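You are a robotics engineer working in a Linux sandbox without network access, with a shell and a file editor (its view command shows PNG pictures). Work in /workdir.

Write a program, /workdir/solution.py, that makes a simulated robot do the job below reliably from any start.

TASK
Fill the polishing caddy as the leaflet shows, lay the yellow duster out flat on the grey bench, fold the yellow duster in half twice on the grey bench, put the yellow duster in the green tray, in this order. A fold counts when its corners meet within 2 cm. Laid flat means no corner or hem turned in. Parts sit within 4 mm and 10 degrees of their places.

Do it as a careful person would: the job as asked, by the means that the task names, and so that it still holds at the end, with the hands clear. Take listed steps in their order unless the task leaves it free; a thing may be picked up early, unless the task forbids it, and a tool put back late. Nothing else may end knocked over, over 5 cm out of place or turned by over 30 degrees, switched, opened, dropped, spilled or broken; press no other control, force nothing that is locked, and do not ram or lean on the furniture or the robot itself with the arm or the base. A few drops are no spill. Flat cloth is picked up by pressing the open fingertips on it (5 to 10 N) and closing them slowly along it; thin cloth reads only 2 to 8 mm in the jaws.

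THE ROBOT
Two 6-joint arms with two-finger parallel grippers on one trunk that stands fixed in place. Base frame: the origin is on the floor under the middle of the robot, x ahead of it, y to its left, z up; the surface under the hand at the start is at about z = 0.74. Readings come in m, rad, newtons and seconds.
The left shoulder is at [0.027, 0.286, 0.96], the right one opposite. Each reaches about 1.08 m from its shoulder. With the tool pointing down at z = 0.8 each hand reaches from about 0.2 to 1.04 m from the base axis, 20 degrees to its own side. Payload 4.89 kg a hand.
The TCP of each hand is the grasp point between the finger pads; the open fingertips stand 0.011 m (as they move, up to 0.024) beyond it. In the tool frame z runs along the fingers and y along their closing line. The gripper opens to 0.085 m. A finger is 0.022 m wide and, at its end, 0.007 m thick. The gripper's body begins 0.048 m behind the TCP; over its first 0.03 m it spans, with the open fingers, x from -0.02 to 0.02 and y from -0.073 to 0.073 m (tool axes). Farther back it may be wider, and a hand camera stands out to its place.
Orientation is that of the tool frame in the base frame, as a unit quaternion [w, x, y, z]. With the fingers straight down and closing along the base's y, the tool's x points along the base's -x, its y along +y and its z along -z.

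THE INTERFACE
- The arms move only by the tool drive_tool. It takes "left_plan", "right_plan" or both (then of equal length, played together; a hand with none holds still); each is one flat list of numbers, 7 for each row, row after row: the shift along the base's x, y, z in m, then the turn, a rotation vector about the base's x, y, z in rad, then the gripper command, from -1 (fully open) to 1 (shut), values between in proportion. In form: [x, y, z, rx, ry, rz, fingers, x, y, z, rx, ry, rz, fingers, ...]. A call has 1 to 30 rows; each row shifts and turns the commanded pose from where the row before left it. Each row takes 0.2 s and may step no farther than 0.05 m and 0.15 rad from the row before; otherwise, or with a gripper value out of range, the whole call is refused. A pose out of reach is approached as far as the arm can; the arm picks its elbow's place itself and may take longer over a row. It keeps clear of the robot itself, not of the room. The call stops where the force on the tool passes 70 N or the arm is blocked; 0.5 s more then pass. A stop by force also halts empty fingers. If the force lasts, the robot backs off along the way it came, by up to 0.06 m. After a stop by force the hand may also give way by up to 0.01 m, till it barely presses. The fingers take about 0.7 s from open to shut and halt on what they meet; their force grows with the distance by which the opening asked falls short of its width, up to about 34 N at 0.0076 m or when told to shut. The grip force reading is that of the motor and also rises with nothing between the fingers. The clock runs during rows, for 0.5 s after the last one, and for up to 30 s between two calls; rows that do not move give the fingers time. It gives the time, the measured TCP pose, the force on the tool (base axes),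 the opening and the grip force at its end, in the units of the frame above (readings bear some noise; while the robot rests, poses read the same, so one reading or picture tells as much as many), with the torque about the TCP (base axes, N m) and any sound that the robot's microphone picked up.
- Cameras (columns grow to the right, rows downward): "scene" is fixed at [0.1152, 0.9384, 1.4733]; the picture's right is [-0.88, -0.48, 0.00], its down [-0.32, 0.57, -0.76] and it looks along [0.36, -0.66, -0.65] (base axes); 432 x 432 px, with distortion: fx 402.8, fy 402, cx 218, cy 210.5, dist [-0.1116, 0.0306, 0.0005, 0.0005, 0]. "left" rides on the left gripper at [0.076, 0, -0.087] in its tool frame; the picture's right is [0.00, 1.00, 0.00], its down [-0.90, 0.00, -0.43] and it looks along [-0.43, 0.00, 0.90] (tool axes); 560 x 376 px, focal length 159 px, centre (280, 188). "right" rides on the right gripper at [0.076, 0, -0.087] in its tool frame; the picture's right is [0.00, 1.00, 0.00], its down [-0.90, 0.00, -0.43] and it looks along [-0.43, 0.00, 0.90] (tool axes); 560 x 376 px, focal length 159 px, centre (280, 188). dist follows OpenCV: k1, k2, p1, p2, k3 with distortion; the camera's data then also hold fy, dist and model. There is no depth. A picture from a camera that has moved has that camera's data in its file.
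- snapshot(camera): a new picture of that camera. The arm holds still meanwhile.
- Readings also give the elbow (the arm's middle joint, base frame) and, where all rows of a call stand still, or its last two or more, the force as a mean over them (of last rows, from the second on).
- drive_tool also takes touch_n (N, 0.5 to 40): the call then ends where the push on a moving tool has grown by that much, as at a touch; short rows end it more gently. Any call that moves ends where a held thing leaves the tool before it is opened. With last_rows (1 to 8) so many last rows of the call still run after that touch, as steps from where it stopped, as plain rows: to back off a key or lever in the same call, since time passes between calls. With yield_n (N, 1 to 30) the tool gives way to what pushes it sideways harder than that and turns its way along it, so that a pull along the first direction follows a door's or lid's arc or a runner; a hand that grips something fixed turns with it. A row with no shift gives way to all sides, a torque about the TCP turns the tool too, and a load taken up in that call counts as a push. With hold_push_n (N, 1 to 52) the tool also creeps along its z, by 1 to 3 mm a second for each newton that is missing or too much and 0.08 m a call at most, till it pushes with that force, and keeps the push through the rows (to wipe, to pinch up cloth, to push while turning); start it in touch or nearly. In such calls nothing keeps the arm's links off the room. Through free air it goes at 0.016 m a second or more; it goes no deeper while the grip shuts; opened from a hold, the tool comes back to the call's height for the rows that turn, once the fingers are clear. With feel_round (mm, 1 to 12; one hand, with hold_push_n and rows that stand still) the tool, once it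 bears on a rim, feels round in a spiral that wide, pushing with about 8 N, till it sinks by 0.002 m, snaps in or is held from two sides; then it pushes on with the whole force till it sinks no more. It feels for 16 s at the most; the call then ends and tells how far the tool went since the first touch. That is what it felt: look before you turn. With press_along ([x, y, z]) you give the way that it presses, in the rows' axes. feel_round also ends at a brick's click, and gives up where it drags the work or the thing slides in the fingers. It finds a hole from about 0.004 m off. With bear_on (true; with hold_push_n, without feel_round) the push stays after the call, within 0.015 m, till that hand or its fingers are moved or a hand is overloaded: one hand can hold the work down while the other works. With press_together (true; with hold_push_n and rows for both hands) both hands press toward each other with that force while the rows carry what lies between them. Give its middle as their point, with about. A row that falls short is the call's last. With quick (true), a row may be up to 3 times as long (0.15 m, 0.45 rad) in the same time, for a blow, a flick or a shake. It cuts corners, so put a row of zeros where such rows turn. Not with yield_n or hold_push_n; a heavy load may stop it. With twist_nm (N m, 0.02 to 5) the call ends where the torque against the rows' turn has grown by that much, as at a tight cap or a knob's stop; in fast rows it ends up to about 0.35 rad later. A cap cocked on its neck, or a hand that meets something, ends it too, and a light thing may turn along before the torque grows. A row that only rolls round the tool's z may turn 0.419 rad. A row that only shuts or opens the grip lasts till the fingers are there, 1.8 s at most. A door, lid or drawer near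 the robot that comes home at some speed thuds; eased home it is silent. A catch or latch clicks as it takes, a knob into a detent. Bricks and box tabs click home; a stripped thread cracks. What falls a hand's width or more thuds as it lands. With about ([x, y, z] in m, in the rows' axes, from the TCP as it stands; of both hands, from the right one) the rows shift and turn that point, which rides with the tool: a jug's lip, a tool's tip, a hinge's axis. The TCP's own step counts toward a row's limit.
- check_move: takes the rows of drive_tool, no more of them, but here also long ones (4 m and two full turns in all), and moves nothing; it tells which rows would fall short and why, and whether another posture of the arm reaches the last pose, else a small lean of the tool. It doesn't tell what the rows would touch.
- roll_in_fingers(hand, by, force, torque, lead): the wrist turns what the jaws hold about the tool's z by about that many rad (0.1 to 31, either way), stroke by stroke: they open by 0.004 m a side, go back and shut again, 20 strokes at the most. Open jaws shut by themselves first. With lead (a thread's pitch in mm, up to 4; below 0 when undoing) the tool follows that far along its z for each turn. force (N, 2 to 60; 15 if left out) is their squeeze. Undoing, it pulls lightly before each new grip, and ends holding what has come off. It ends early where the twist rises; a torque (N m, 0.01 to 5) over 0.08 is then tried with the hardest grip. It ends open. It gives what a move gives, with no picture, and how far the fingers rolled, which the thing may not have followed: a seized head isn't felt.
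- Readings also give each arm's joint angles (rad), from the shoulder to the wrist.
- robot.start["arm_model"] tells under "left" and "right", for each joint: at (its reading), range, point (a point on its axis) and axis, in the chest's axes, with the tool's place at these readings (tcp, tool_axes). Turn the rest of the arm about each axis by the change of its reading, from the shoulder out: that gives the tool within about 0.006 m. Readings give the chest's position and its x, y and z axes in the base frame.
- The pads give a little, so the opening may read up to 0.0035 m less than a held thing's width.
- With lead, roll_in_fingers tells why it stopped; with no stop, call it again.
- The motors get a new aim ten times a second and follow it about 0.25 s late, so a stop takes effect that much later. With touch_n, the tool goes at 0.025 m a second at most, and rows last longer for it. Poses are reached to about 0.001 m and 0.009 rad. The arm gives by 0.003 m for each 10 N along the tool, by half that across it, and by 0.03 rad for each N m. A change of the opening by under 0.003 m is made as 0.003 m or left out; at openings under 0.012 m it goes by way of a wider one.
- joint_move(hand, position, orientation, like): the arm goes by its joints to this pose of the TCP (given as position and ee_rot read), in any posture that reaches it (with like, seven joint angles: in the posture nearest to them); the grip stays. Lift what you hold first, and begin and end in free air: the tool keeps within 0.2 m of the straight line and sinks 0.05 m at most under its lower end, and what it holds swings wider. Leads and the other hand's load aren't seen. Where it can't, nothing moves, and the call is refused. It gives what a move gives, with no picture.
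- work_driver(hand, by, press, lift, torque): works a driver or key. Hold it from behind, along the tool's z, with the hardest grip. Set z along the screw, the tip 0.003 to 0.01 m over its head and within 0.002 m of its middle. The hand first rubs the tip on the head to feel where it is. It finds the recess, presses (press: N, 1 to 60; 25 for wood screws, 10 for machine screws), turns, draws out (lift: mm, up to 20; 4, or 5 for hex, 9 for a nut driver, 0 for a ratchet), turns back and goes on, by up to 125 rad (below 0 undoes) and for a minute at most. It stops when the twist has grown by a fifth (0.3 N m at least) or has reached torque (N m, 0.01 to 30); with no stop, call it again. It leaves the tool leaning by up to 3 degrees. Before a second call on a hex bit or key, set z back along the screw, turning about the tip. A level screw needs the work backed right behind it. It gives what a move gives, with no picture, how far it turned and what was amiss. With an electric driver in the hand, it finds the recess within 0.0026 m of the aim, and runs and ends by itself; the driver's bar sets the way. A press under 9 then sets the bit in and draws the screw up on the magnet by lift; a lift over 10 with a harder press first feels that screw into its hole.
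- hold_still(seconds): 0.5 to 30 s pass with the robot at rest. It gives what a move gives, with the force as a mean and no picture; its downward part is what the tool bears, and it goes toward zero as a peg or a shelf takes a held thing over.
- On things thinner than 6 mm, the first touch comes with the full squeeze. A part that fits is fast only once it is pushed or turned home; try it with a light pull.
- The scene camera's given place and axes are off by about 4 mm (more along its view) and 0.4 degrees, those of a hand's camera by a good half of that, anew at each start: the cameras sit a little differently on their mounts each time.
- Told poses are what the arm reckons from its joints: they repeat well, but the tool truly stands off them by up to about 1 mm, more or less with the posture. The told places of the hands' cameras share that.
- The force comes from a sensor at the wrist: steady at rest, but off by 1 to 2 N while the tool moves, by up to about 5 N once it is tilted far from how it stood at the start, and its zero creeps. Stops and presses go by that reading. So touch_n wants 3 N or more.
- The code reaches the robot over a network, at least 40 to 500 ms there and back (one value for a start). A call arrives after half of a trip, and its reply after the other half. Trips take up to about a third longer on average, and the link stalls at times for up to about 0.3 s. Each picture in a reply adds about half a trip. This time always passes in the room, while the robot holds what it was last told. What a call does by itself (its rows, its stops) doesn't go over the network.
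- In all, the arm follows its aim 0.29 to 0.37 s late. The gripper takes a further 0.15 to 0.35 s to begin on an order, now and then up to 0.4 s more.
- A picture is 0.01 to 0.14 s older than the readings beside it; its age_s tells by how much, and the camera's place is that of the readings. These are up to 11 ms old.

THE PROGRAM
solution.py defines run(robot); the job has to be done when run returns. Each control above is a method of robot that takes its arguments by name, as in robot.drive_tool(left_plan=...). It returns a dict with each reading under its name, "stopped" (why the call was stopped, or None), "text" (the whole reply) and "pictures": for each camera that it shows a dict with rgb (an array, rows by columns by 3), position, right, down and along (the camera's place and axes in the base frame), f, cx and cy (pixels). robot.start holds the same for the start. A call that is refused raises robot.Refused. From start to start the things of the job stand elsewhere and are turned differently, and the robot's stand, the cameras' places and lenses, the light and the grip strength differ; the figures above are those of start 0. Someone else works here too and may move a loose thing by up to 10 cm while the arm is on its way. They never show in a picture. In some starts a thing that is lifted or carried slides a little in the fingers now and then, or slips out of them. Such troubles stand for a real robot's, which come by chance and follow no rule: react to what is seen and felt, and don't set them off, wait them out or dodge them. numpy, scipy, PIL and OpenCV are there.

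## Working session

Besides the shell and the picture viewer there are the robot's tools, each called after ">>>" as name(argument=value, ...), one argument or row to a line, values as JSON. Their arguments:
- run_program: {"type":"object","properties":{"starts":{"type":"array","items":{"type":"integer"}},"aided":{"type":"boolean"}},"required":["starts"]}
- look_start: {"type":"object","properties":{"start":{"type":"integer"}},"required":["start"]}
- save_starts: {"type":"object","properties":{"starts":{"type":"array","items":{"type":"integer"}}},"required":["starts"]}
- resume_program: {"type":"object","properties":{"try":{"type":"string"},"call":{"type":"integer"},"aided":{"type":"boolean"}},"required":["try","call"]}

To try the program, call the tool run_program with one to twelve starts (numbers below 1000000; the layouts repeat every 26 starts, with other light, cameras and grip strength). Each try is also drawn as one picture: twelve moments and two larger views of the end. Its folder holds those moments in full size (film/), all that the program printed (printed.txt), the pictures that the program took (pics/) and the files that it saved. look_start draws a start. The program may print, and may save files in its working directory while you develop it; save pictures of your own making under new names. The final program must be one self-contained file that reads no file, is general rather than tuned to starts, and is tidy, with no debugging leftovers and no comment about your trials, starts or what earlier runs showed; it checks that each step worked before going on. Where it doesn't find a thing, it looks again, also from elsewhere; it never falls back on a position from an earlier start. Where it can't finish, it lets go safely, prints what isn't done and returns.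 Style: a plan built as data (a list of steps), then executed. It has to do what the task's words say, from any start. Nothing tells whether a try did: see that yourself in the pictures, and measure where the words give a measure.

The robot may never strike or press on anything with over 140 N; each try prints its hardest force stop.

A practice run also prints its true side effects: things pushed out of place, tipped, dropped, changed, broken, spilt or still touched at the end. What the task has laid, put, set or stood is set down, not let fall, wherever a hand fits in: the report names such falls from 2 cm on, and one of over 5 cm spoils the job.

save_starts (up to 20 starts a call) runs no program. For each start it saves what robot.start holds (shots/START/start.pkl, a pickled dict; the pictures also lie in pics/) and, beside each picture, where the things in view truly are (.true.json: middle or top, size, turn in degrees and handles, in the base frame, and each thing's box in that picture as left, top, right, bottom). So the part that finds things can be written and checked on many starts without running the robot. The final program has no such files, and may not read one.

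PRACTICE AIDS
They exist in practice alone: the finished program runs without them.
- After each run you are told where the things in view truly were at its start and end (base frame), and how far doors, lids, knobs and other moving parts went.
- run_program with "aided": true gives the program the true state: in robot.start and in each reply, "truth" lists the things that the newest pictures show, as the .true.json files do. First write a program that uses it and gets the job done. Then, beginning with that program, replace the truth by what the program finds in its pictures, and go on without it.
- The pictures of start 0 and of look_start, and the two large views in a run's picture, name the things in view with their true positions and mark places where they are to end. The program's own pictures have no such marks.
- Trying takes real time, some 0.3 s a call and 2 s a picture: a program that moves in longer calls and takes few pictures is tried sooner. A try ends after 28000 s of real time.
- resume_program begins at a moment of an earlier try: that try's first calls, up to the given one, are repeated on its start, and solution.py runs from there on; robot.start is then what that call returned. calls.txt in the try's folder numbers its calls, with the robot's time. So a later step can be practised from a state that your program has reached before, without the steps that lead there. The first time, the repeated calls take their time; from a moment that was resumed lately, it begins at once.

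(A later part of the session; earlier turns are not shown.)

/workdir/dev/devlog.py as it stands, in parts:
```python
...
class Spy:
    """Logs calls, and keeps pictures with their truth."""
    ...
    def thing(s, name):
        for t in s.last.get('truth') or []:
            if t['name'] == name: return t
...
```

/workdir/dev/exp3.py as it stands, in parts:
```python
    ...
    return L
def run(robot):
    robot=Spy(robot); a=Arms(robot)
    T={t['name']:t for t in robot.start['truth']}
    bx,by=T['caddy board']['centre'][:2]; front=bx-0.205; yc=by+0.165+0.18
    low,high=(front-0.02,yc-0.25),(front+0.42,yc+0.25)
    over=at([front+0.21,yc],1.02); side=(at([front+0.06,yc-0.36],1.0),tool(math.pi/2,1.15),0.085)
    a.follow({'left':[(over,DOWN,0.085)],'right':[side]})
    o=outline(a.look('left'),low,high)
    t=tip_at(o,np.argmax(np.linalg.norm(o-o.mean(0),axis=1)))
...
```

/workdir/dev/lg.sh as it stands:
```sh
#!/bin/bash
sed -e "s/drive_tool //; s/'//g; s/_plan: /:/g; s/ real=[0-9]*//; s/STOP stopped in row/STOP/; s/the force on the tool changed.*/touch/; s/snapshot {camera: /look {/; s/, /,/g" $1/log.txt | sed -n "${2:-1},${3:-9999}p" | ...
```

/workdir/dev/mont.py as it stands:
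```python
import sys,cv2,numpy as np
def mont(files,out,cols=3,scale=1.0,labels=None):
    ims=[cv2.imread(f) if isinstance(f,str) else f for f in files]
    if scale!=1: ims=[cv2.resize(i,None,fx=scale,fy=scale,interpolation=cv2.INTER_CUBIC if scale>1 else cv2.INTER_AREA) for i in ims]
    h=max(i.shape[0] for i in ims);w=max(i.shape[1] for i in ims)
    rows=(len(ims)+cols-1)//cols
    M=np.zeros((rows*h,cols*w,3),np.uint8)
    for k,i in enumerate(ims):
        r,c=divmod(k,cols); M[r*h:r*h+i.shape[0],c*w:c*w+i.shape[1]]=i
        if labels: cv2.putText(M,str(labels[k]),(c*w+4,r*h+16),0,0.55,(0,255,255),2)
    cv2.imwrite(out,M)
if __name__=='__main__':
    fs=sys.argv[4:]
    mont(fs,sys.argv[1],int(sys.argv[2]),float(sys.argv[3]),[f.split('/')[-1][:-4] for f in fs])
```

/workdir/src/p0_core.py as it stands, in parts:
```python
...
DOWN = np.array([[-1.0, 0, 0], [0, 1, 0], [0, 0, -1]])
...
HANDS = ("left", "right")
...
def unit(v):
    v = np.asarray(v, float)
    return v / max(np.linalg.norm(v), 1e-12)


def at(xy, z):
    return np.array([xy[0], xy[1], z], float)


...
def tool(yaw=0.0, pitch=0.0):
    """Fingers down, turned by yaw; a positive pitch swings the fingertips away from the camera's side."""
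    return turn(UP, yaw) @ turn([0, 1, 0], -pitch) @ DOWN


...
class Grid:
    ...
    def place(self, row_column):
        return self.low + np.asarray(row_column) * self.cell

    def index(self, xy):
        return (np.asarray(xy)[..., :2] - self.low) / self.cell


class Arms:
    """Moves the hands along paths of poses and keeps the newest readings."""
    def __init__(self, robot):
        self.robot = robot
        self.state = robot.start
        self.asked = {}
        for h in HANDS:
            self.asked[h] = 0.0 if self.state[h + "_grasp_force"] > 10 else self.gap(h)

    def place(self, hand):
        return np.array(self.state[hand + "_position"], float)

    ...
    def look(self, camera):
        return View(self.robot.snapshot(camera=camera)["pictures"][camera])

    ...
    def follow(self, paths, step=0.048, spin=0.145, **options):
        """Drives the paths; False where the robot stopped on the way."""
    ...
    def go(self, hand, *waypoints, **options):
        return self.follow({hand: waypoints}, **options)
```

>>> run_program(
  starts=[0,1,7,8,11,13,24,2],
  aided=true,
)

```text
start 0: the program ran to its end; ended at 102 s after 40 calls; force stops 0; side effects: none; picture: runs/009_start0/film.png
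truly, at the start (base frame, m): green wax tin middle [0.573, -0.024, 0.767], turned 94.0 degrees; steel wool roll middle [0.454, -0.105, 0.773], turned 47.0 degrees; red touch-up pot middle [0.496, -0.189, 0.769], turned -54.0 degrees; cream touch-up pot middle [0.58, -0.095, 0.769], turned -169.0 degrees; blue polish bottle middle [0.522, -0.119, 0.797], turned -61.0 degrees; orange oil bottle middle [0.592, -0.148, 0.795], turned -45.0 degrees; round dusting brush middle [0.56, -0.21, 0.801], turned -90.0 degrees; yellow duster middle [0.647, 0.205, 0.757], its own corners [[0.722, 0.246, 0.741], [0.747, 0.159, 0.746], [0.585, 0.23, 0.742], [0.57, 0.266, 0.741]], 26% lying open; grey bench top [0.795, 0.2, 0.74], turned -90.0 degrees; duster tray top [0.566, 0.535, 0.744], turned -76.0 degrees; caddy board middle [0.605, -0.13, 0.751], turned -90.0 degrees; polishing caddy middle [0.69, -0.13, 0.761], turned -90.0 degrees
truly, at the end (base frame, m): green wax tin middle [0.573, -0.024, 0.767], turned 94.0 degrees; steel wool roll middle [0.454, -0.105, 0.773], turned 47.0 degrees; red touch-up pot middle [0.496, -0.189, 0.769], turned -54.0 degrees; cream touch-up pot middle [0.58, -0.095, 0.769], turned -169.0 degrees; blue polish bottle middle [0.522, -0.119, 0.797], turned -61.0 degrees; orange oil bottle middle [0.592, -0.148, 0.795], turned -45.0 degrees; round dusting brush middle [0.56, -0.21, 0.801], turned -90.0 degrees; yellow duster middle [0.704, 0.225, 0.751], its own corners [[0.72, 0.347, 0.768], [0.723, 0.069, 0.741], [0.539, 0.18, 0.741], [0.717, 0.175, 0.752]], 37% lying open; grey bench top [0.795, 0.2, 0.74], turned -90.0 degrees; duster tray top [0.566, 0.535, 0.744], turned -76.0 degrees; caddy board middle [0.605, -0.13, 0.751], turned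 -90.0 degrees; polishing caddy middle [0.69, -0.13, 0.761], turned -90.0 degrees; caddy leaflet middle [0.952, 0.099, 0.873], turned -87.0 degrees; green tray middle [0.566, 0.535, 0.751], turned -76.0 degrees

start 1: the program ran to its end; ended at 108 s after 40 calls; force stops 0; side effects: none; picture: runs/009_start1/film.png
truly, at the start (base frame, m): green wax tin middle [0.544, -0.029, 0.767], turned 176.0 degrees; steel wool roll middle [0.498, -0.155, 0.773], turned 41.0 degrees; red touch-up pot middle [0.495, -0.223, 0.769], turned 45.0 degrees; cream touch-up pot middle [0.56, -0.245, 0.769], turned 127.0 degrees; blue polish bottle middle [0.61, -0.05, 0.797], turned -90.0 degrees; orange oil bottle middle [0.581, -0.167, 0.795], turned -157.0 degrees; round dusting brush middle [0.61, -0.21, 0.801], turned -90.0 degrees; yellow duster middle [0.641, 0.199, 0.758], its own corners [[0.705, 0.241, 0.741], [0.737, 0.153, 0.741], [0.605, 0.224, 0.758], [0.604, 0.304, 0.741]], 26% lying open; grey bench top [0.845, 0.2, 0.74], turned -90.0 degrees; duster tray top [0.616, 0.511, 0.744], turned -101.0 degrees; polishing caddy middle [0.74, -0.13, 0.761], turned -90.0 degrees; caddy board middle [0.655, -0.13, 0.751], turned -90.0 degrees; green tray middle [0.616, 0.511, 0.751], turned -101.0 degrees; caddy leaflet middle [0.89, 0.311, 0.873], turned -93.0 degrees
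truly, at the end (base frame, m): green wax tin middle [0.544, -0.029, 0.767], turned 176.0 degrees; steel wool roll middle [0.498, -0.155, 0.773], turned 41.0 degrees; red touch-up pot middle [0.495, -0.223, 0.769], turned 45.0 degrees; cream touch-up pot middle [0.56, -0.245, 0.769], turned 127.0 degrees; blue polish bottle middle [0.61, -0.05, 0.797], turned -90.0 degrees; orange oil bottle middle [0.581, -0.167, 0.795], turned -157.0 degrees; round dusting brush middle [0.61, -0.21, 0.801], turned -90.0 degrees; yellow duster middle [0.711, 0.219, 0.75], its own corners [[0.575, 0.234, 0.741], [0.77, 0.042, 0.747], [0.577, 0.199, 0.741], [0.781, 0.381, 0.754]], 43% lying open; duster tray top [0.616, 0.511, 0.744], turned -101.0 degrees; caddy board middle [0.655, -0.13, 0.751], turned -90.0 degrees; polishing caddy middle [0.74, -0.13, 0.761], turned -90.0 degrees; caddy leaflet middle [0.891, 0.311, 0.873], turned -93.0 degrees; green tray middle [0.616, 0.511, 0.751], turned -101.0 degrees

start 7: the program ran to its end; ended at 106 s after 40 calls; force stops 0; side effects: none; picture: runs/009_start7/film.png
truly, at the start (base frame, m): green wax tin middle [0.477, -0.035, 0.767], turned -90.0 degrees; steel wool roll middle [0.441, -0.164, 0.773], turned -25.0 degrees; red touch-up pot middle [0.505, -0.184, 0.769], turned 127.0 degrees; cream touch-up pot middle [0.509, -0.244, 0.769], turned -94.0 degrees; blue polish bottle middle [0.54, -0.031, 0.797], turned 6.0 degrees; orange oil bottle middle [0.596, -0.126, 0.795], turned -176.0 degrees; round dusting brush middle [0.56, -0.21, 0.801], turned -90.0 degrees; yellow duster middle [0.657, 0.194, 0.764], its own corners [[0.693, 0.245, 0.741], [0.755, 0.183, 0.741], [0.636, 0.222, 0.801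], [0.613, 0.282, 0.741]], 19% lying open; grey bench top [0.795, 0.2, 0.74], turned -90.0 degrees; duster tray top [0.664, 0.532, 0.744], turned -73.0 degrees; caddy board middle [0.605, -0.13, 0.751], turned -90.0 degrees; polishing caddy middle [0.69, -0.13, 0.761], turned -90.0 degrees; caddy leaflet middle [0.922, 0.084, 0.873], turned -88.0 degrees
truly, at the end (base frame, m): green wax tin middle [0.477, -0.035, 0.767], turned -90.0 degrees; steel wool roll middle [0.441, -0.164, 0.773], turned -25.0 degrees; red touch-up pot middle [0.505, -0.184, 0.769], turned 127.0 degrees; cream touch-up pot middle [0.509, -0.244, 0.769], turned -94.0 degrees; blue polish bottle middle [0.54, -0.031, 0.797], turned 6.0 degrees; orange oil bottle middle [0.596, -0.126, 0.795], turned -176.0 degrees; round dusting brush middle [0.56, -0.21, 0.801], turned -90.0 degrees; yellow duster middle [0.585, 0.397, 0.756], its own corners [[0.779, 0.377, 0.752], [0.476, 0.357, 0.741], [0.533, 0.279, 0.741], [0.496, 0.339, 0.741]], 31% lying open; grey bench top [0.795, 0.2, 0.74], turned -90.0 degrees; duster tray top [0.664, 0.532, 0.744], turned -73.0 degrees; caddy board middle [0.605, -0.13, 0.751], turned -90.0 degrees; polishing caddy middle [0.69, -0.13, 0.761], turned -90.0 degrees; caddy leaflet middle [0.922, 0.084, 0.873], turned -88.0 degrees; green tray middle [0.664, 0.532, 0.751], turned -73.0 degrees

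start 8: the program ran to its end; ended at 167 s after 58 calls; force stops 0; side effects: none; picture: runs/009_start8/film.png
truly, at the start (base frame, m): green wax tin middle [0.561, 0.056, 0.767], turned 87.0 degrees; steel wool roll middle [0.551, -0.071, 0.773], turned -58.0 degrees; red touch-up pot middle [0.527, -0.132, 0.769], turned -90.0 degrees; cream touch-up pot middle [0.527, -0.194, 0.769], turned -90.0 degrees; blue polish bottle middle [0.539, -0.288, 0.759], turned 178.0 degrees; orange oil bottle middle [0.642, 0.029, 0.795], turned 127.0 degrees; round dusting brush middle [0.61, -0.16, 0.801], turned -90.0 degrees; yellow duster middle [0.686, 0.301, 0.762], its own corners [[0.732, 0.334, 0.741], [0.777, 0.275, 0.742], [0.67, 0.33, 0.798], [0.616, 0.374, 0.746]], 19% lying open; grey bench top [0.845, 0.25, 0.74], turned -90.0 degrees; duster tray top [0.633, 0.598, 0.744], turned -95.0 degrees; caddy leaflet middle [0.932, 0.305, 0.873], turned -106.0 degrees; caddy board middle [0.655, -0.08, 0.751], turned -90.0 degrees; polishing caddy middle [0.74, -0.08, 0.761], turned -90.0 degrees
truly, at the end (base frame, m): green wax tin middle [0.561, 0.056, 0.767], turned 87.0 degrees; steel wool roll middle [0.551, -0.071, 0.773], turned -58.0 degrees; red touch-up pot middle [0.527, -0.132, 0.769], turned -90.0 degrees; cream touch-up pot middle [0.527, -0.194, 0.769], turned -90.0 degrees; blue polish bottle middle [0.539, -0.288, 0.759], turned 178.0 degrees; orange oil bottle middle [0.642, 0.029, 0.795], turned 127.0 degrees; round dusting brush middle [0.61, -0.16, 0.801], turned -90.0 degrees; yellow duster middle [0.649, 0.436, 0.756], its own corners [[0.76, 0.41, 0.762], [0.534, 0.424, 0.748], [0.607, 0.323, 0.741], [0.583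, 0.362, 0.757]], 28% lying open; grey bench top [0.845, 0.25, 0.74], turned -90.0 degrees; duster tray top [0.633, 0.598, 0.744], turned -95.0 degrees; caddy board middle [0.655, -0.08, 0.751], turned -90.0 degrees; polishing caddy middle [0.74, -0.08, 0.761], turned -90.0 degrees; caddy leaflet middle [0.932, 0.305, 0.873], turned -106.0 degrees; green tray middle [0.633, 0.598, 0.751], turned -95.0 degrees

start 11: the program ran to its end; ended at 76 s after 31 calls; force stops 0; side effects: none; picture: runs/009_start11/film.png
truly, at the start (base frame, m): green wax tin middle [0.564, -0.113, 0.767], turned 115.0 degrees; steel wool roll middle [0.527, -0.213, 0.773], turned -90.0 degrees; red touch-up pot middle [0.505, -0.281, 0.769], turned 140.0 degrees; cream touch-up pot middle [0.5, -0.404, 0.756], turned -1.0 degrees; blue polish bottle middle [0.635, -0.171, 0.797], turned -71.0 degrees; orange oil bottle middle [0.572, -0.361, 0.795], turned 58.0 degrees; round dusting brush middle [0.61, -0.31, 0.801], turned -90.0 degrees; yellow duster middle [0.645, 0.101, 0.762], its own corners [[0.706, 0.128, 0.744], [0.728, 0.044, 0.742], [0.65, 0.128, 0.789], [0.571, 0.176, 0.746]], 20% lying open; grey bench top [0.845, 0.1, 0.74], turned -90.0 degrees; duster tray top [0.655, 0.464, 0.744], turned -92.0 degrees; caddy board middle [0.655, -0.23, 0.751], turned -90.0 degrees; polishing caddy middle [0.74, -0.23, 0.761], turned -90.0 degrees
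truly, at the end (base frame, m): green wax tin middle [0.564, -0.113, 0.767], turned 115.0 degrees; steel wool roll middle [0.527, -0.213, 0.773], turned -90.0 degrees; red touch-up pot middle [0.505, -0.281, 0.769], turned 140.0 degrees; cream touch-up pot middle [0.5, -0.404, 0.756], turned -1.0 degrees; blue polish bottle middle [0.635, -0.171, 0.797], turned -71.0 degrees; orange oil bottle middle [0.572, -0.361, 0.795], turned 58.0 degrees; round dusting brush middle [0.61, -0.31, 0.801], turned -90.0 degrees; yellow duster middle [0.623, 0.277, 0.753], its own corners [[0.524, 0.322, 0.747], [0.577, 0.174, 0.742], [0.524, 0.238, 0.758], [0.797, 0.239, 0.758]], 30% lying open; grey bench top [0.845, 0.1, 0.74], turned -90.0 degrees; duster tray top [0.655, 0.464, 0.744], turned -92.0 degrees; caddy board middle [0.655, -0.23, 0.751], turned -90.0 degrees; polishing caddy middle [0.74, -0.23, 0.761], turned -90.0 degrees; caddy leaflet middle [0.986, 0.111, 0.873], turned -104.0 degrees; green tray middle [0.655, 0.464, 0.751], turned -92.0 degrees

start 13: the program ran to its end; ended at 155 s after 60 calls; force stops 0; side effects: none; picture: runs/009_start13/film.png
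truly, at the start (base frame, m): green wax tin middle [0.521, -0.08, 0.765], turned 23.0 degrees; steel wool roll middle [0.527, -0.213, 0.773], turned -90.0 degrees; red touch-up pot middle [0.559, -0.346, 0.769], turned 51.0 degrees; cream touch-up pot middle [0.634, -0.265, 0.769], turned 61.0 degrees; blue polish bottle middle [0.639, -0.117, 0.797], turned 180.0 degrees; orange oil bottle middle [0.658, -0.428, 0.754], turned -3.0 degrees; round dusting brush middle [0.61, -0.31, 0.801], turned -90.0 degrees; yellow duster middle [0.657, 0.1, 0.76], its own corners [[0.716, 0.128, 0.741], [0.752, 0.054, 0.741], [0.643, 0.15, 0.786], [0.586, 0.165, 0.741]], 21% lying open; grey bench top [0.845, 0.1, 0.74], turned -90.0 degrees; duster tray top [0.719, 0.456, 0.744], turned -84.0 degrees; caddy board middle [0.655, -0.23, 0.751], turned -90.0 degrees; polishing caddy middle [0.74, -0.23, 0.761], turned -90.0 degrees
truly, at the end (base frame, m): green wax tin middle [0.521, -0.08, 0.765], turned 23.0 degrees; steel wool roll middle [0.527, -0.213, 0.773], turned -90.0 degrees; red touch-up pot middle [0.559, -0.346, 0.769], turned 51.0 degrees; cream touch-up pot middle [0.634, -0.265, 0.769], turned 61.0 degrees; blue polish bottle middle [0.639, -0.117, 0.797], turned 180.0 degrees; orange oil bottle middle [0.658, -0.428, 0.754], turned -3.0 degrees; round dusting brush middle [0.61, -0.31, 0.801], turned -90.0 degrees; yellow duster middle [0.647, -0.001, 0.754], its own corners [[0.557, 0.013, 0.742], [0.542, 0.056, 0.776], [0.738, -0.048, 0.741], [0.648, -0.044, 0.742]], 31% lying open; grey bench top [0.845, 0.1, 0.74], turned -90.0 degrees; duster tray top [0.719, 0.456, 0.744], turned -84.0 degrees; caddy board middle [0.655, -0.23, 0.751], turned -90.0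 degrees; polishing caddy middle [0.74, -0.23, 0.761], turned -90.0 degrees; caddy leaflet middle [0.971, 0.015, 0.873], turned -97.0 degrees; green tray middle [0.719, 0.456, 0.751], turned -84.0 degrees

start 24: the program ran to its end; ended at 84 s after 31 calls; force stops 0; side effects: none; picture: runs/009_start24/film.png
truly, at the start (base frame, m): green wax tin middle [0.522, -0.045, 0.767], turned -72.0 degrees; steel wool roll middle [0.477, -0.113, 0.773], turned -90.0 degrees; red touch-up pot middle [0.447, -0.208, 0.769], turned -118.0 degrees; cream touch-up pot middle [0.495, -0.308, 0.756], turned -3.0 degrees; blue polish bottle middle [0.542, -0.114, 0.797], turned -170.0 degrees; orange oil bottle middle [0.497, -0.178, 0.795], turned -97.0 degrees; round dusting brush middle [0.56, -0.21, 0.801], turned -90.0 degrees; yellow duster middle [0.536, 0.174, 0.761], its own corners [[0.587, 0.218, 0.741], [0.634, 0.13, 0.741], [0.504, 0.206, 0.788], [0.512, 0.245, 0.741]], 22% lying open; grey bench top [0.795, 0.2, 0.74], turned -90.0 degrees; duster tray top [0.551, 0.547, 0.744], turned -90.0 degrees; caddy leaflet middle [0.854, 0.294, 0.873], turned -87.0 degrees; caddy board middle [0.605, -0.13, 0.751], turned -90.0 degrees; polishing caddy middle [0.69, -0.13, 0.761], turned -90.0 degrees
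truly, at the end (base frame, m): green wax tin middle [0.522, -0.045, 0.767], turned -72.0 degrees; steel wool roll middle [0.477, -0.113, 0.773], turned -90.0 degrees; red touch-up pot middle [0.447, -0.208, 0.769], turned -118.0 degrees; cream touch-up pot middle [0.495, -0.308, 0.756], turned -3.0 degrees; blue polish bottle middle [0.542, -0.114, 0.797], turned -170.0 degrees; orange oil bottle middle [0.497, -0.178, 0.795], turned -97.0 degrees; round dusting brush middle [0.56, -0.21, 0.801], turned -90.0 degrees; yellow duster middle [0.677, 0.216, 0.749], its own corners [[0.709, 0.06, 0.751], [0.521, 0.161, 0.741], [0.752, 0.136, 0.741], [0.745, 0.33, 0.741]], 41% lying open; grey bench top [0.795, 0.2, 0.74], turned -90.0 degrees; duster tray top [0.551, 0.547, 0.744], turned -90.0 degrees; caddy board middle [0.605, -0.13, 0.751], turned -90.0 degrees; polishing caddy middle [0.69, -0.13, 0.761], turned -90.0 degrees; caddy leaflet middle [0.854, 0.294, 0.873], turned -87.0 degrees; green tray middle [0.551, 0.547, 0.751], turned -90.0 degrees

start 2: the program ran to its end; ended at 96 s after 40 calls; force stops 1, the hardest at 70 N; side effects: none; picture: runs/009_start2/film.png
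truly, at the start (base frame, m): green wax tin middle [0.556, 0.123, 0.764], turned 70.0 degrees; steel wool roll middle [0.441, 0.028, 0.773], turned 34.0 degrees; red touch-up pot middle [0.591, 0.05, 0.769], turned -8.0 degrees; cream touch-up pot middle [0.455, -0.215, 0.756], turned 175.0 degrees; blue polish bottle middle [0.55, -0.034, 0.797], turned 145.0 degrees; orange oil bottle middle [0.487, 0.096, 0.795], turned -93.0 degrees; round dusting brush middle [0.56, -0.11, 0.801], turned -90.0 degrees; yellow duster middle [0.631, 0.275, 0.762], its own corners [[0.69, 0.296, 0.741], [0.714, 0.21, 0.746], [0.639, 0.305, 0.793], [0.623, 0.344, 0.741]], 20% lying open; grey bench top [0.795, 0.3, 0.74], turned -90.0 degrees; duster tray top [0.584, 0.593, 0.744], turned -104.0 degrees; caddy board middle [0.605, -0.03, 0.751], turned -90.0 degrees; polishing caddy middle [0.69, -0.03, 0.761], turned -90.0 degrees
truly, at the end (base frame, m): green wax tin middle [0.556, 0.123, 0.764], turned 70.0 degrees; steel wool roll middle [0.441, 0.028, 0.773], turned 34.0 degrees; red touch-up pot middle [0.591, 0.05, 0.769], turned -8.0 degrees; cream touch-up pot middle [0.455, -0.215, 0.756], turned 175.0 degrees; blue polish bottle middle [0.55, -0.034, 0.797], turned 145.0 degrees; orange oil bottle middle [0.487, 0.096, 0.795], turned -93.0 degrees; round dusting brush middle [0.56, -0.11, 0.801], turned -90.0 degrees; yellow duster middle [0.678, 0.323, 0.746], its own corners [[0.757, 0.509, 0.772], [0.671, 0.285, 0.741], [0.73, 0.113, 0.741], [0.53, 0.33, 0.741]], 49% lying open; grey bench top [0.795, 0.3, 0.74], turned -90.0 degrees; duster tray top [0.584, 0.593, 0.744], turned -104.0 degrees; caddy board middle [0.605, -0.03, 0.751], turned -90.0 degrees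; polishing caddy middle [0.69, -0.03, 0.761], turned -90.0 degrees; green tray middle [0.584, 0.593, 0.751], turned -104.0 degrees; caddy leaflet middle [0.978, 0.196, 0.873], turned -79.0 degrees
```

```bash
cd /workdir; for d in runs/009*; do echo $d; dev/lg.sh $d | grep  "^   \|hold_push\|touch_n: 3" | sed -e 's/{[^}]*}//g; s/F=\[[^]]*\]//g' | cut -c1-150 ; tail -1 $d/log.txt | cut -c1-200; done;  python3 dev/mont.py view/a.png 4 0.8 $(for d in runs/009*/; do ls $d/pics/*.png | tail -n 6 | sed -n '1,2p;4p;6p'; done)
```

```text
runs/009_start0
   tip [0.5281,0.2134] 93.4089 0.115 0.065
#5 t=17.7  left:p=[0.5509,0.2123,0.7656]  gap=0.0029 gf=10.9
   hang 0.34 true 0.357
   tip [0.5188,0.1653] 88.4643 0.07 0.125
#14 t=40.0  left:p=[0.5367,0.1795,0.7648]  gap=0.0021 gf=33.5
   hang 0.368 true 0.3827
   C [0.5245,0.1295] 119.8399 0.035 0.06
#23 t=64.4  right:p=[0.508,0.2036,0.7661]  gap=0.0023 gf=13.5
#25 t=69.8  left:p=[0.4596,0.4244,1.03]  gap=0.0021 gf=34.1 right:p=[0.4598,0.0465,1.0298]  gap=0.0016 gf=33.5
   cand [0.7151,0.0527] 76.7776 0.025 0.195 0.3664
   cand [0.7632,0.0741] 13.3257 0.03 0.045 0.3505
   cand [0.7503,0.3865] 120.9903 0.025 0.05 0.0604
   cand [0.76,0.4334] 23.0664 0.065 0.04 0.0626
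   cand [0.5558,0.269] 89.7046 0.195 0.08 0.2073
   B [0.5558,0.269]
#31 t=86.7  right:p=[0.5755,0.2657,0.7656]  gap=0.0016 gf=33.9
#33 t=92.2  left:p=[0.4393,0.349,1.0796]  gap=0.0021 gf=34.0 right:p=[0.4408,0.0804,1.078]  gap=0.0016 gf=33.3 STOP 1 (left hand): touch
#40 t= real=418 snapshot {'camera': 'left'}  snap010 open=0.37 top=0.785 own=[[0.72, 0.347, 0.768], [0.723, 0.069, 0.741], [0.539, 0.18, 0.741], [0.717, 0.175, 0.752]]
runs/009_start1
   tip [0.7349,0.1635] 62.1284 0.025 0.035
#5 t=12.5  left:p=[0.7158,0.1733,0.7663]  gap=0.0031 gf=29.8
   hang 0.35 true 0.3639
   tip [0.4304,0.2214] 165.2223 0.025 0.04
#14 t=40.1  left:p=[0.4526,0.224,0.7663]  gap=0.002 gf=5.0
   hang 0.436 true 0.4404
   C [0.6297,0.1027] 91.4232 0.05 0.075
#23 t=65.1  right:p=[0.6,0.1717,0.7667]  gap=0.0031 gf=10.1
#25 t=69.3  left:p=[0.5084,0.3929,1.0296]  gap=0.0023 gf=5.9 right:p=[0.5084,0.0761,1.0281]  gap=0.0031 gf=9.9 STOP 1 (right hand): touch
   cand [0.626,0.0292] 91.7431 0.175 0.195 0.3818
   cand [0.8688,0.0834] 6.8906 0.05 0.08 0.3285
   cand [0.8185,0.4318] 40.8656 0.095 0.11 0.0795
   cand [0.553,0.3319] 91.2471 0.195 0.15 0.2062
   B [0.626,0.0292]
#31 t=89.9  right:p=[0.637,0.0467,0.7649]  gap=0.0023 gf=14.9
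#33 t=95.5  left:p=[0.4902,0.3782,1.0801]  gap=0.002 gf=4.3 right:p=[0.4898,0.0523,1.0798]  gap=0.0023 gf=15.1
#40 t= real=407 snapshot {'camera': 'left'}  snap010 open=0.43 top=0.78 own=[[0.575, 0.234, 0.741], [0.77, 0.042, 0.747], [0.577, 0.199, 0.741], [0.781, 0.381, 0.754]]
runs/009_start11
   tip [0.5784,0.1902] 71.0568 0.09 0.05
#5 t=11.7  left:p=[0.593,0.1727,0.7656]  gap=0.0092 gf=36.7
   hang 0.396 true 0.3727
   C [0.5855,-0.0087] 114.843 0.03 0.03
#14 t=35.7  right:p=[0.6608,0.0026,0.7656]  gap=0.0011 gf=6.1
#16 t=39.9  left:p=[0.5102,0.3068,1.0305]  gap=0.0092 gf=35.9 right:p=[0.5098,-0.0366,1.0285]  gap=0.0 gf=0.1 STOP 1 (left hand): touch
   cand [0.5721,0.1624] 81.9751 0.1 0.085 0.2257
   cand [0.6983,0.2581] 101.077 0.03 0.045 0.0674
   cand [0.7127,0.3457] 67.8309 0.035 0.045 0.0572
   cand [0.5217,0.3642] 107.5094 0.06 0.09 0.2361
   B [0.5721,0.1624]
#22 t=60.6  right:p=[0.5732,0.1827,0.7656]  gap=0.0 gf=1.9
#24 t=66.1  left:p=[0.4903,0.2775,1.0803]  gap=0.0092 gf=35.7 right:p=[0.4901,-0.0471,1.0795]  gap=0.0 gf=0.1
#31 t= real=283 snapshot {'camera': 'left'}  snap008 open=0.3 top=0.773 own=[[0.524, 0.322, 0.747], [0.577, 0.174, 0.742], [0.524, 0.238, 0.758], [0.797, 0.239, 0.758]]
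runs/009_start13
   tip [0.5677,0.1584] 74.5079 0.075 0.07
#5 t=18.4  left:p=[0.5863,0.146,0.7672]  gap=0.0044 gf=21.1
   hang 0.314 true 0.3302
   tip [0.5896,0.0039] 131.6503 0.13 0.06
#14 t=44.2  left:p=[0.6047,0.0203,0.7659]  gap=0.0017 gf=5.1
   hang 0.32 true 0.3223
   tip [0.561,0.0371] 70.7939 0.07 0.055
#23 t=69.6  left:p=[0.5785,0.0503,0.7662]  gap=0.0036 gf=4.3
   hang 0.294 true 0.2965
   tip [0.6099,0.0095] 71.843 0.055 0.025
#32 t=95.1  left:p=[0.6154,0.0307,0.7653]  gap=0.0032 gf=6.8
   hang 0.282 true 0.2974
   C [0.5493,0.0949] 126.9198 0.075 0.03
#43 t=114.5  right:p=[0.6062,0.0399,0.8496]  gap=0.0399 gf=0.0
#45 t=119.1  left:p=[0.5099,0.3238,1.0301]  gap=0.0853 gf=0.1 right:p=[0.5099,-0.0542,1.0307]  gap=0.0 gf=17.1
   cand [0.5425,0.105] 88.6653 0.09 0.075 0.2977
   cand [0.8127,0.1727] 89.4567 0.05 0.055 0.1598
   cand [0.8104,0.2629] 1.1627 0.045 0.035 0.0832
   cand [0.7411,0.2671] 136.0474 0.05 0.045 0.0528
   cand [0.6802,0.2658] 123.2124 0.035 0.03 0.0873
   B [0.5425,0.105]
#51 t=138.6  right:p=[0.5634,0.1053,0.7667]  gap=0.0044 gf=7.2
#53 t=144.4  left:p=[0.4904,0.2779,1.0801]  gap=0.0853 gf=0.0 right:p=[0.4894,-0.047,1.0799]  gap=0.0027 gf=4.1
#60 t= real=486 snapshot {'camera': 'left'}  snap015 open=0.31 top=0.78 own=[[0.557, 0.013, 0.742], [0.542, 0.056, 0.776], [0.738, -0.048, 0.741], [0.648, -0.044, 0.742]]
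runs/009_start2
   tip [0.5935,0.3676] 79.8976 0.075 0.05
#5 t=13.2  left:p=[0.6047,0.348,0.7673]  gap=0.0118 gf=19.9
   hang 0.35 true 0.3393
   tip [0.5013,0.2065] 58.7932 0.04 0.12
#14 t=34.3  left:p=[0.5208,0.2186,0.7656]  gap=0.0023 gf=21.0
   hang 0.384 true 0.4046
   C [0.517,0.2293] 87.8511 0.1 0.11
#23 t=55.3  right:p=[0.5642,0.3135,0.7678]  gap=0.0103 gf=33.0
#25 t=58.5  left:p=[0.5865,0.4589,0.9448]  gap=0.0023 gf=20.8 right:p=[0.5032,0.2097,0.9121]  gap=0.0023 gf=26.3 STOP 1 (right hand): touch
   cand [0.5155,0.1726] 86.7905 0.195 0.145 0.3385
   cand [0.7497,0.1952] 93.7214 0.095 0.195 0.2652
   cand [0.7759,0.4948] 80.8604 0.035 0.15 0.0846
   cand [0.7523,0.4964] 169.4519 0.025 0.03 0.0655
   cand [0.7341,0.496] 19.5266 0.03 0.025 0.0521
   cand [0.6524,0.4942] 42.058 0.06 0.03 0.0619
   B [0.5155,0.1726]
#31 t=79.2  right:p=[0.5297,0.1879,0.7659]  gap=0.0027 gf=15.0 TEXT stops so far: 1,the hardest at 70 N
#33 t=84.3  left:p=[0.439,0.4783,1.0805]  gap=0.0023 gf=21.3 right:p=[0.4398,0.1526,1.0807]  gap=0.0023 gf=14.7 TEXT stops so far: 1,the hardest at 
#40 t= real=380 snapshot {'camera': 'left'}  snap010 open=0.49 top=0.772 own=[[0.757, 0.509, 0.772], [0.671, 0.285, 0.741], [0.73, 0.113, 0.741], [0.53, 0.33, 0.741]]
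runs/009_start24
   tip [0.4782,0.2657] 80.3157 0.055 0.065
#5 t=16.8  left:p=[0.4914,0.248,0.7658]  gap=0.0028 gf=6.3
   hang 0.386 true 0.4086
   C [0.5038,0.1119] 130.833 0.08 0.085
#14 t=43.3  right:p=[0.4959,0.1872,0.7663]  gap=0.0024 gf=11.2
#16 t=47.9  left:p=[0.4607,0.4089,1.0297]  gap=0.0024 gf=5.5 right:p=[0.4599,0.0614,1.0279]  gap=0.0024 gf=12.3 STOP 1 (left hand): touch
   cand [0.7371,0.0485] 29.3184 0.025 0.03 0.3571
   cand [0.7608,0.0776] 133.5836 0.035 0.04 0.3317
   cand [0.7733,0.103] 146.7955 0.07 0.035 0.3095
   cand [0.7427,0.3982] 18.2874 0.035 0.025 0.0437
   cand [0.5133,0.2362] 88.1681 0.195 0.16 0.2503
   B [0.5133,0.2362]
#22 t=68.0  right:p=[0.5336,0.2372,0.7657]  gap=0.0024 gf=11.2
#24 t=73.6  left:p=[0.4402,0.358,1.08]  gap=0.0024 gf=6.0 right:p=[0.4395,0.0719,1.0779]  gap=0.0024 gf=10.8 STOP 1 (right hand): touch
#31 t= real=324 snapshot {'camera': 'left'}  snap008 open=0.41 top=0.774 own=[[0.709, 0.06, 0.751], [0.521, 0.161, 0.741], [0.752, 0.136, 0.741], [0.745, 0.33, 0.741]]
runs/009_start7
   tip [0.6268,0.1045] 79.8247 0.095 0.045
#5 t=18.7  left:p=[0.6345,0.1252,0.7682]  gap=0.0036 gf=7.3
   hang 0.346 true 0.3467
   tip [0.4556,0.1802] 88.6329 0.125 0.045
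#14 t=40.2  left:p=[0.4732,0.1939,0.7655]  gap=0.002 gf=22.9
   hang 0.388 true 0.3661
   C [0.4767,0.1104] 70.5698 0.08 0.145
#23 t=65.3  right:p=[0.5258,0.1987,0.767]  gap=0.0036 gf=4.1
#25 t=69.7  left:p=[0.4601,0.3968,1.0301]  gap=0.0023 gf=23.4 right:p=[0.46,0.0736,1.0284]  gap=0.0033 gf=3.3 STOP 1 (right hand): touch
   cand [0.6643,0.049] 78.7722 0.065 0.04 0.3452
   cand [0.7886,0.049] 127.3318 0.025 0.035 0.3546
   cand [0.82,0.0577] 1.9736 0.04 0.03 0.3554
   cand [0.7715,0.4173] 48.8556 0.105 0.175 0.0757
   cand [0.5393,0.2555] 90.3552 0.08 0.14 0.2111
   B [0.5393,0.2555]
#31 t=89.4  right:p=[0.5596,0.2549,0.7663]  gap=0.0 gf=1.4
#33 t=95.8  left:p=[0.4404,0.3781,1.0796]  gap=0.002 gf=23.0 right:p=[0.4402,0.0529,1.0801]  gap=0.0 gf=0.0
#40 t= real=419 snapshot {'camera': 'left'}  snap010 open=0.31 top=0.791 own=[[0.779, 0.377, 0.752], [0.476, 0.357, 0.741], [0.533, 0.279, 0.741], [0.496, 0.339, 0.741]]
runs/009_start8
   tip [0.6501,0.2162] 92.6735 0.08 0.045
#5 t=14.2  left:p=[0.6581,0.2371,0.7693]  gap=0.0035 gf=31.0
   hang 0.306 true 0.3203
   tip [0.5839,0.1991] 87.1856 0.04 0.04
#14 t=43.2  left:p=[0.6047,0.2087,0.7668]  gap=0.0027 gf=13.7
   hang 0.302 true 0.3109
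   tip [0.4923,0.2691] 93.5519 0.05 0.04
#23 t=66.2  left:p=[0.51,0.2823,0.7658]  gap=0.0016 gf=24.9
   hang 0.344 true 0.3518
   tip [0.6253,0.1435] 91.6524 0.075 0.1
#32 t=91.7  left:p=[0.6433,0.1577,0.7656]  gap=0.0023 gf=30.8
   hang 0.416 true 0.4192
   C [0.5724,0.1605] 70.2726 0.085 0.05
#41 t=119.8  right:p=[0.6368,0.2034,0.7684]  gap=0.0012 gf=12.3
#43 t=129.0  left:p=[0.5102,0.4742,1.0301]  gap=0.0023 gf=30.6 right:p=[0.5107,0.096,1.0301]  gap=0.0 gf=3.1
   cand [0.644,0.308] 82.6163 0.09 0.085 0.1925
   cand [0.7367,0.5144] 62.8066 0.17 0.06 0.0473
   cand [0.5323,0.4514] 95.773 0.025 0.055 0.218
   B [0.644,0.308]
#49 t=147.7  right:p=[0.6289,0.301,0.8084]  gap=0.0 gf=24.9
#51 t=153.4  left:p=[0.4905,0.4271,1.0802]  gap=0.0023 gf=30.9 right:p=[0.4904,0.1029,1.0801]  gap=0.0 gf=25.3
#58 t= real=579 snapshot {'camera': 'left'}  snap014 open=0.28 top=0.802 own=[[0.76, 0.41, 0.762], [0.534, 0.424, 0.748], [0.607, 0.323, 0.741], [0.583, 0.362, 0.757]]
```

View /workdir/view/a.png

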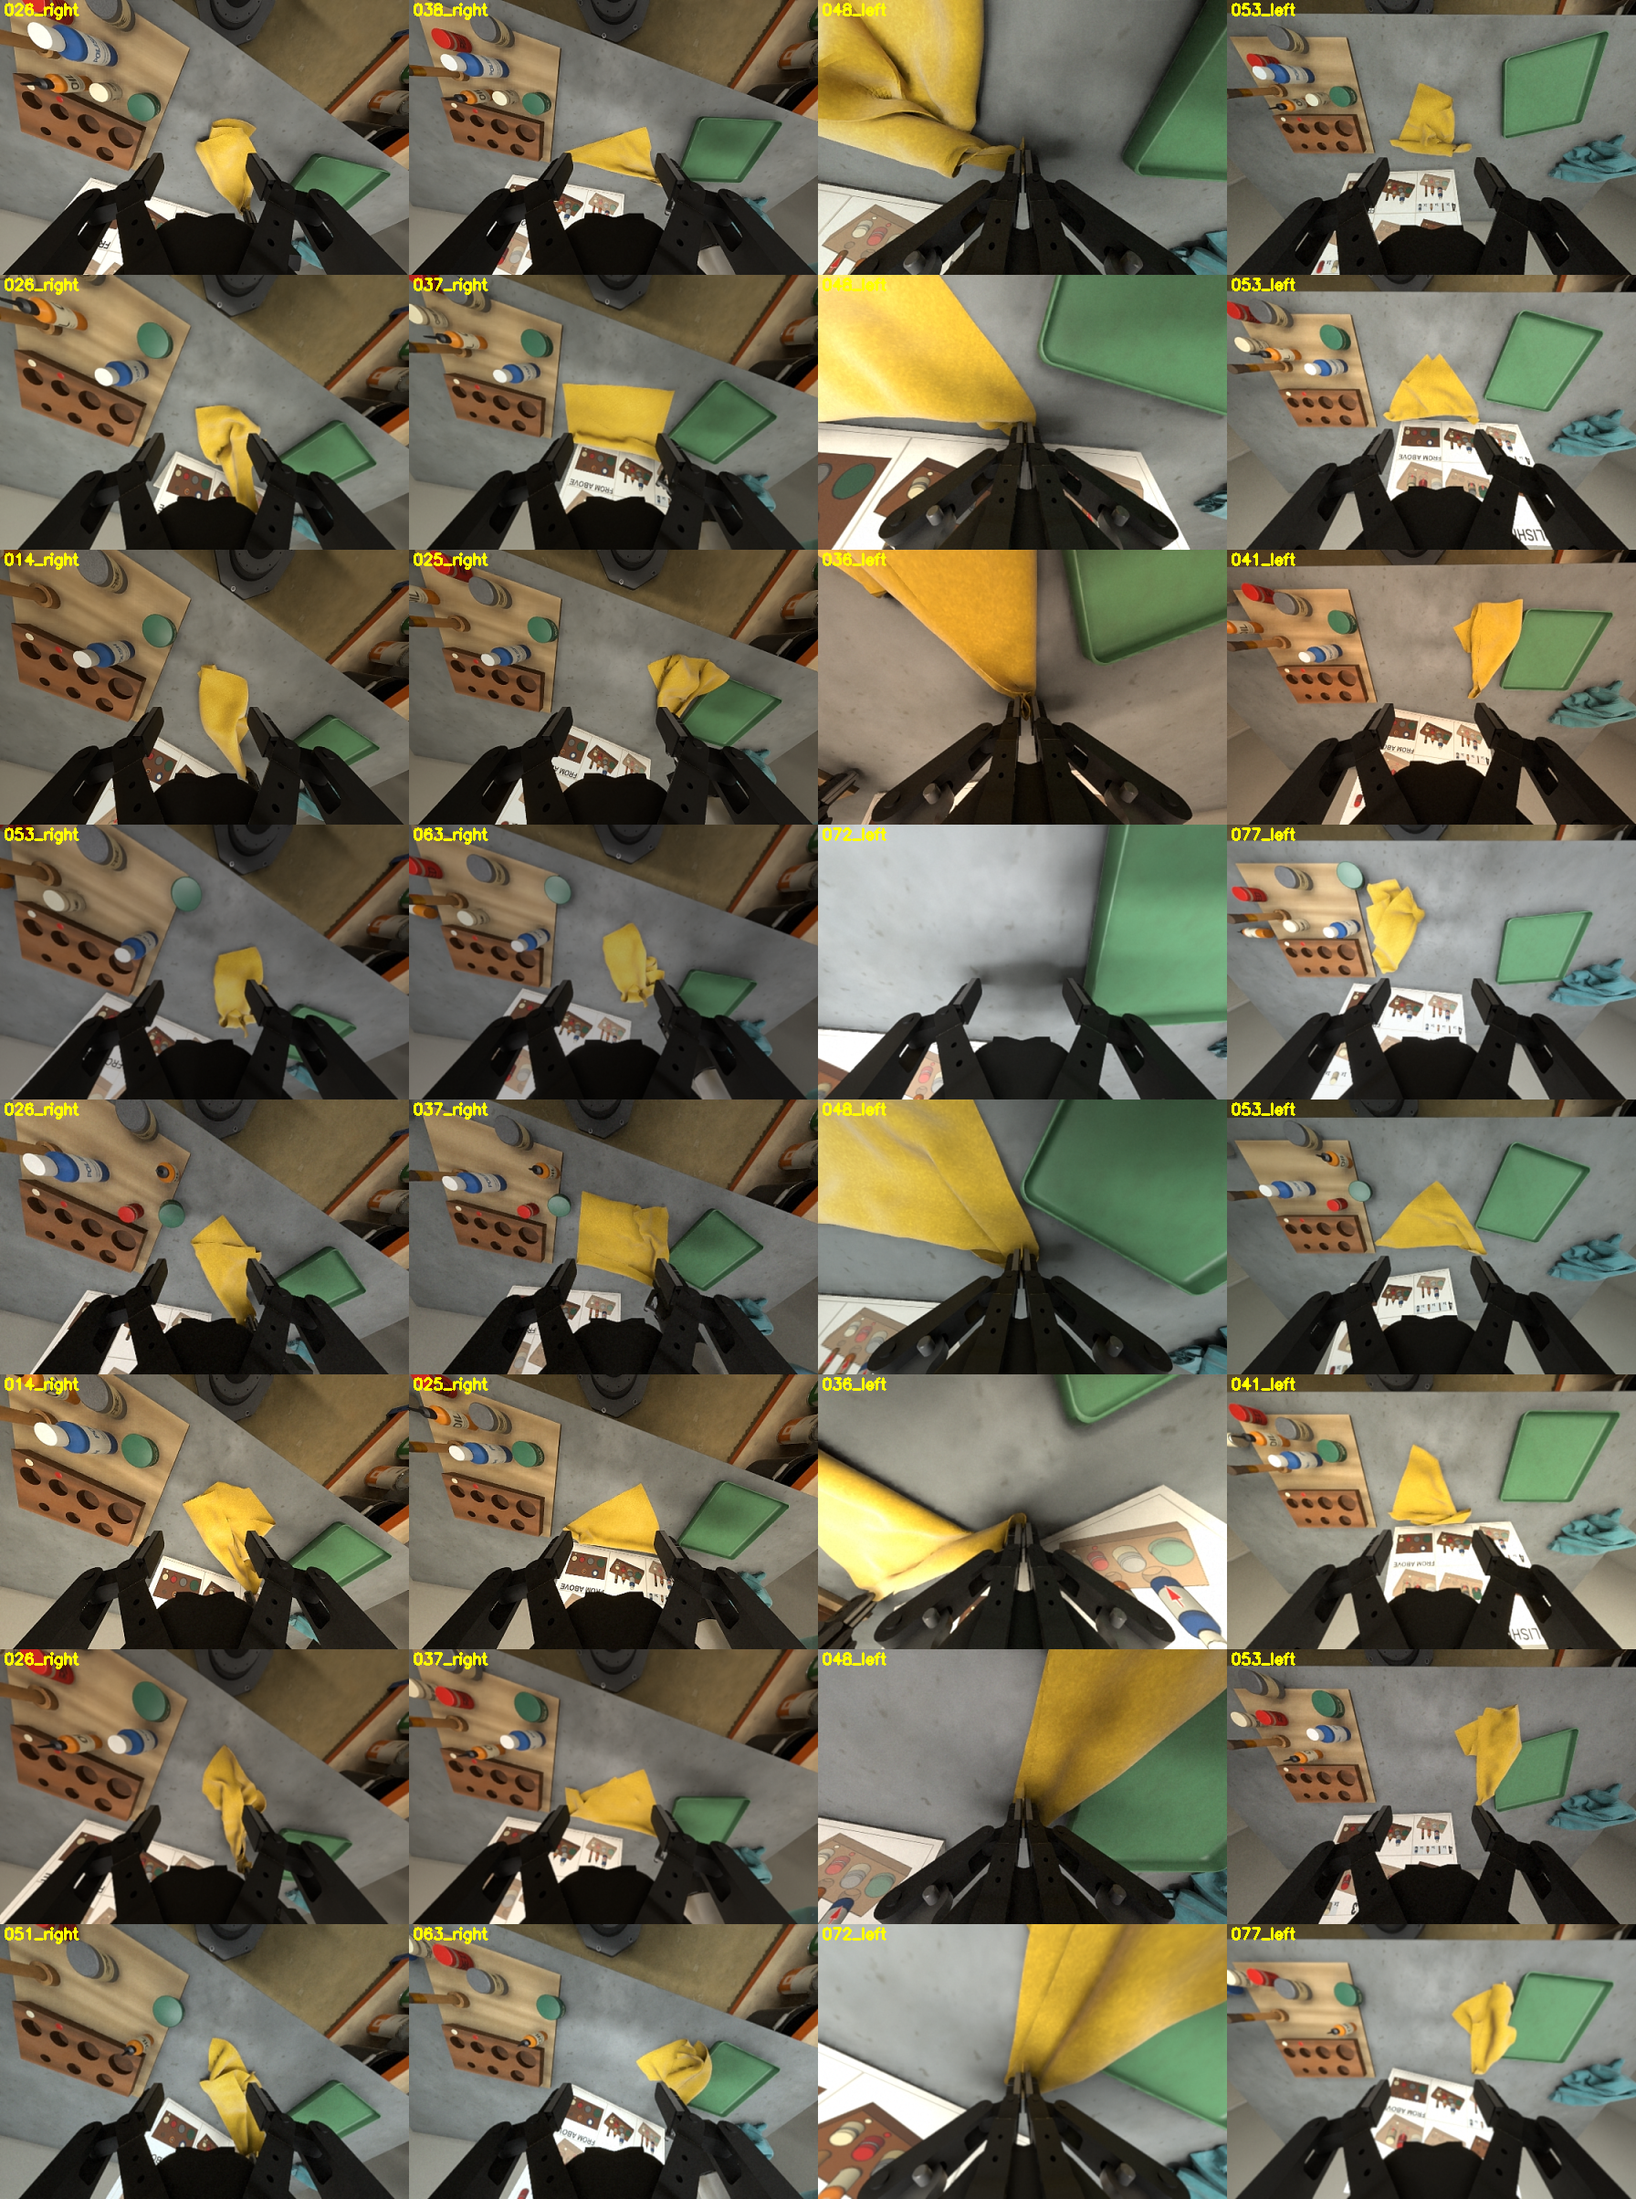

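```bash
cd /workdir; dev/lg.sh runs/009_start2 | grep -A1 -B1 "^#24" | cut -c1-330; dev/lg.sh runs/009_start1 | grep "^#2[6-9]"; python3 - <<'E'
s=open('dev/exp3.py').read()
open('dev/cl0.py','w').write(s[:s.index('def run(robot)')])
E
cat > dev/exp4.py <<'E'
def run(robot):
    robot=Spy(robot); a=Arms(robot); front=0.45; yc=0.215
    low,high=(front-0.02,yc-0.25),(front+0.42,yc+0.25); over=at([front+0.21,yc],1.02)
    a.go('left',(None,None,0.05),(None,),(a.place('left')+[0,0,0.1],))
    a.go('left',(at([0.6,0.36],0.9),DOWN,0.04))
    a.look('left'); own=np.array(robot.thing('yellow duster')['own_corners'])
    two=own[np.argsort(own[:,0])[:2]]; two=two[np.argsort(-two[:,1])]
    h=unit((two[0]-two[1])[:2]); n=np.array([h[1],-h[0]])
    q={'left':two[0,:2]+unit(n-h)*0.025,'right':two[1,:2]+unit(n+h)*0.025}
    yaw={'left':math.atan2(*(n-h)[::-1]),'right':math.atan2(*(n+h)[::-1])}
    a.follow({k:[(at(q[k],0.84),tool(yaw[k]),0.04),(at(q[k],0.772),)] for k in HANDS})
    a.go('left',(at(q['left'],0.755),),touch_n=4)
    a.look('left')
    a.go('left',(None,),(None,),(None,None,0.),(None,),hold_push_n=7); print(a.state['text'])
    a.look('left')
    a.go('left',(None,),(None,),(None,))
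    a.go('right',(at(q['right'],0.755),),touch_n=4)
    a.go('right',(a.place('right')-[0,0,0.001],),(None,))
    for g in (0.03,0.02,0.01,0.0,0.0):
        a.go('right',(None,None,g))
    a.look('right')
    xs=front+0.04; span=0.255
    Y={'left':yc+span/2,'right':yc-span/2}; R={'left':tool(-0.785),'right':tool(0.785)}
    a.follow({k:[(at([0.62,Y[k]],0.93),R[k]),(at([xs,Y[k]],1.07),)] for k in HANDS},step=0.04)
    a.follow({'left':[(at([xs,yc+span/2+0.03],1.07),)],'right':[(at([xs,yc-span/2-0.03],1.07),)]},touch_n=3)
    a.look('scene')
    yl,yr=a.place('left')[1]-0.003,a.place('right')[1]+0.003
    a.follow({h:[(at([xs-0.02,y],1.065),),(at([xs+0.14,y],0.91),),(at([xs+0.265,y],0.775),),(at([xs+0.27,y],0.768),)] for h,y in (('left',yl),('right',yr))},step=0.03)
    a.look('left'); a.look('right')
    a.follow({h:[(None,None,0.04),(None,)] for h in HANDS})
    a.look('left'); a.look('right')
    a.follow({h:[(a.place(h)+[0,0,0.1],)] for h in HANDS})
    a.follow({'left':[(over,DOWN,0.085)],'right':[(at([front+0.1,yc-0.36],1.0),DOWN,0.085)]})
    a.look('left')
E
cat src/p0_core.py dev/devlog.py dev/cl0.py dev/exp4.py > solution.py; sed -i 's/0.0 if self.state\[h + "_grasp_force"\] > 10 else/0.0 if self.gap(h) < 0.012 else/' src/p0_core.py solution.py
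```

```text
#23 t=55.3 {right:15,hold_push_n: 7} right:p=[0.5642,0.3135,0.7678] F=[1.4,-1.0,7.0] gap=0.0103 gf=33.0
#24 t=57.2 {left:10,right:10} left:p=[0.5934,0.4596,0.9413] F=[-4.5,-8.7,-1.7] gap=0.0023 gf=20.9 right:p=[0.5042,0.2117,0.9037] F=[2.3,9.3,1.0] gap=0.0042 gf=10.4 STOP 7 (right hand): the force on the tool pas
#25 t=58.5 {left:4,right:4,touch_n: 3} left:p=[0.5865,0.4589,0.9448] F=[-4.2,-8.8,-1.4] gap=0.0023 gf=20.8 right:p=[0.5032,0.2097,0.9121] F=[3.1,8.5,1.5] gap=0.0023 gf=26.3 STOP 1 (right hand): touch
#26 t=72.8 {left:13,right:13} left:p=[0.7509,0.389,0.811] F=[0.0,-3.0,-0.1] gap=0.002 gf=4.1 right:p=[0.7498,0.0803,0.8094] F=[0.2,2.8,-0.5] gap=0.0031 gf=9.9
#27 t=76.6 {right:11} right:p=[0.5904,0.1644,0.9784] F=[0.4,-0.1,0.2] gap=0.085 gf=0.0
#28 t= look {right}  snap006 open=0.68 top=0.799 own=[[0.548,0.327,0.743],[0.624,0.024,0.743],[0.703,0.115,0.742],[0.743,0.39,0.799]]
#29 t=79.5 {right:8} right:p=[0.6364,0.0464,0.772] F=[-0.2,-0.4,-0.1] gap=0.0398 gf=0.2
```

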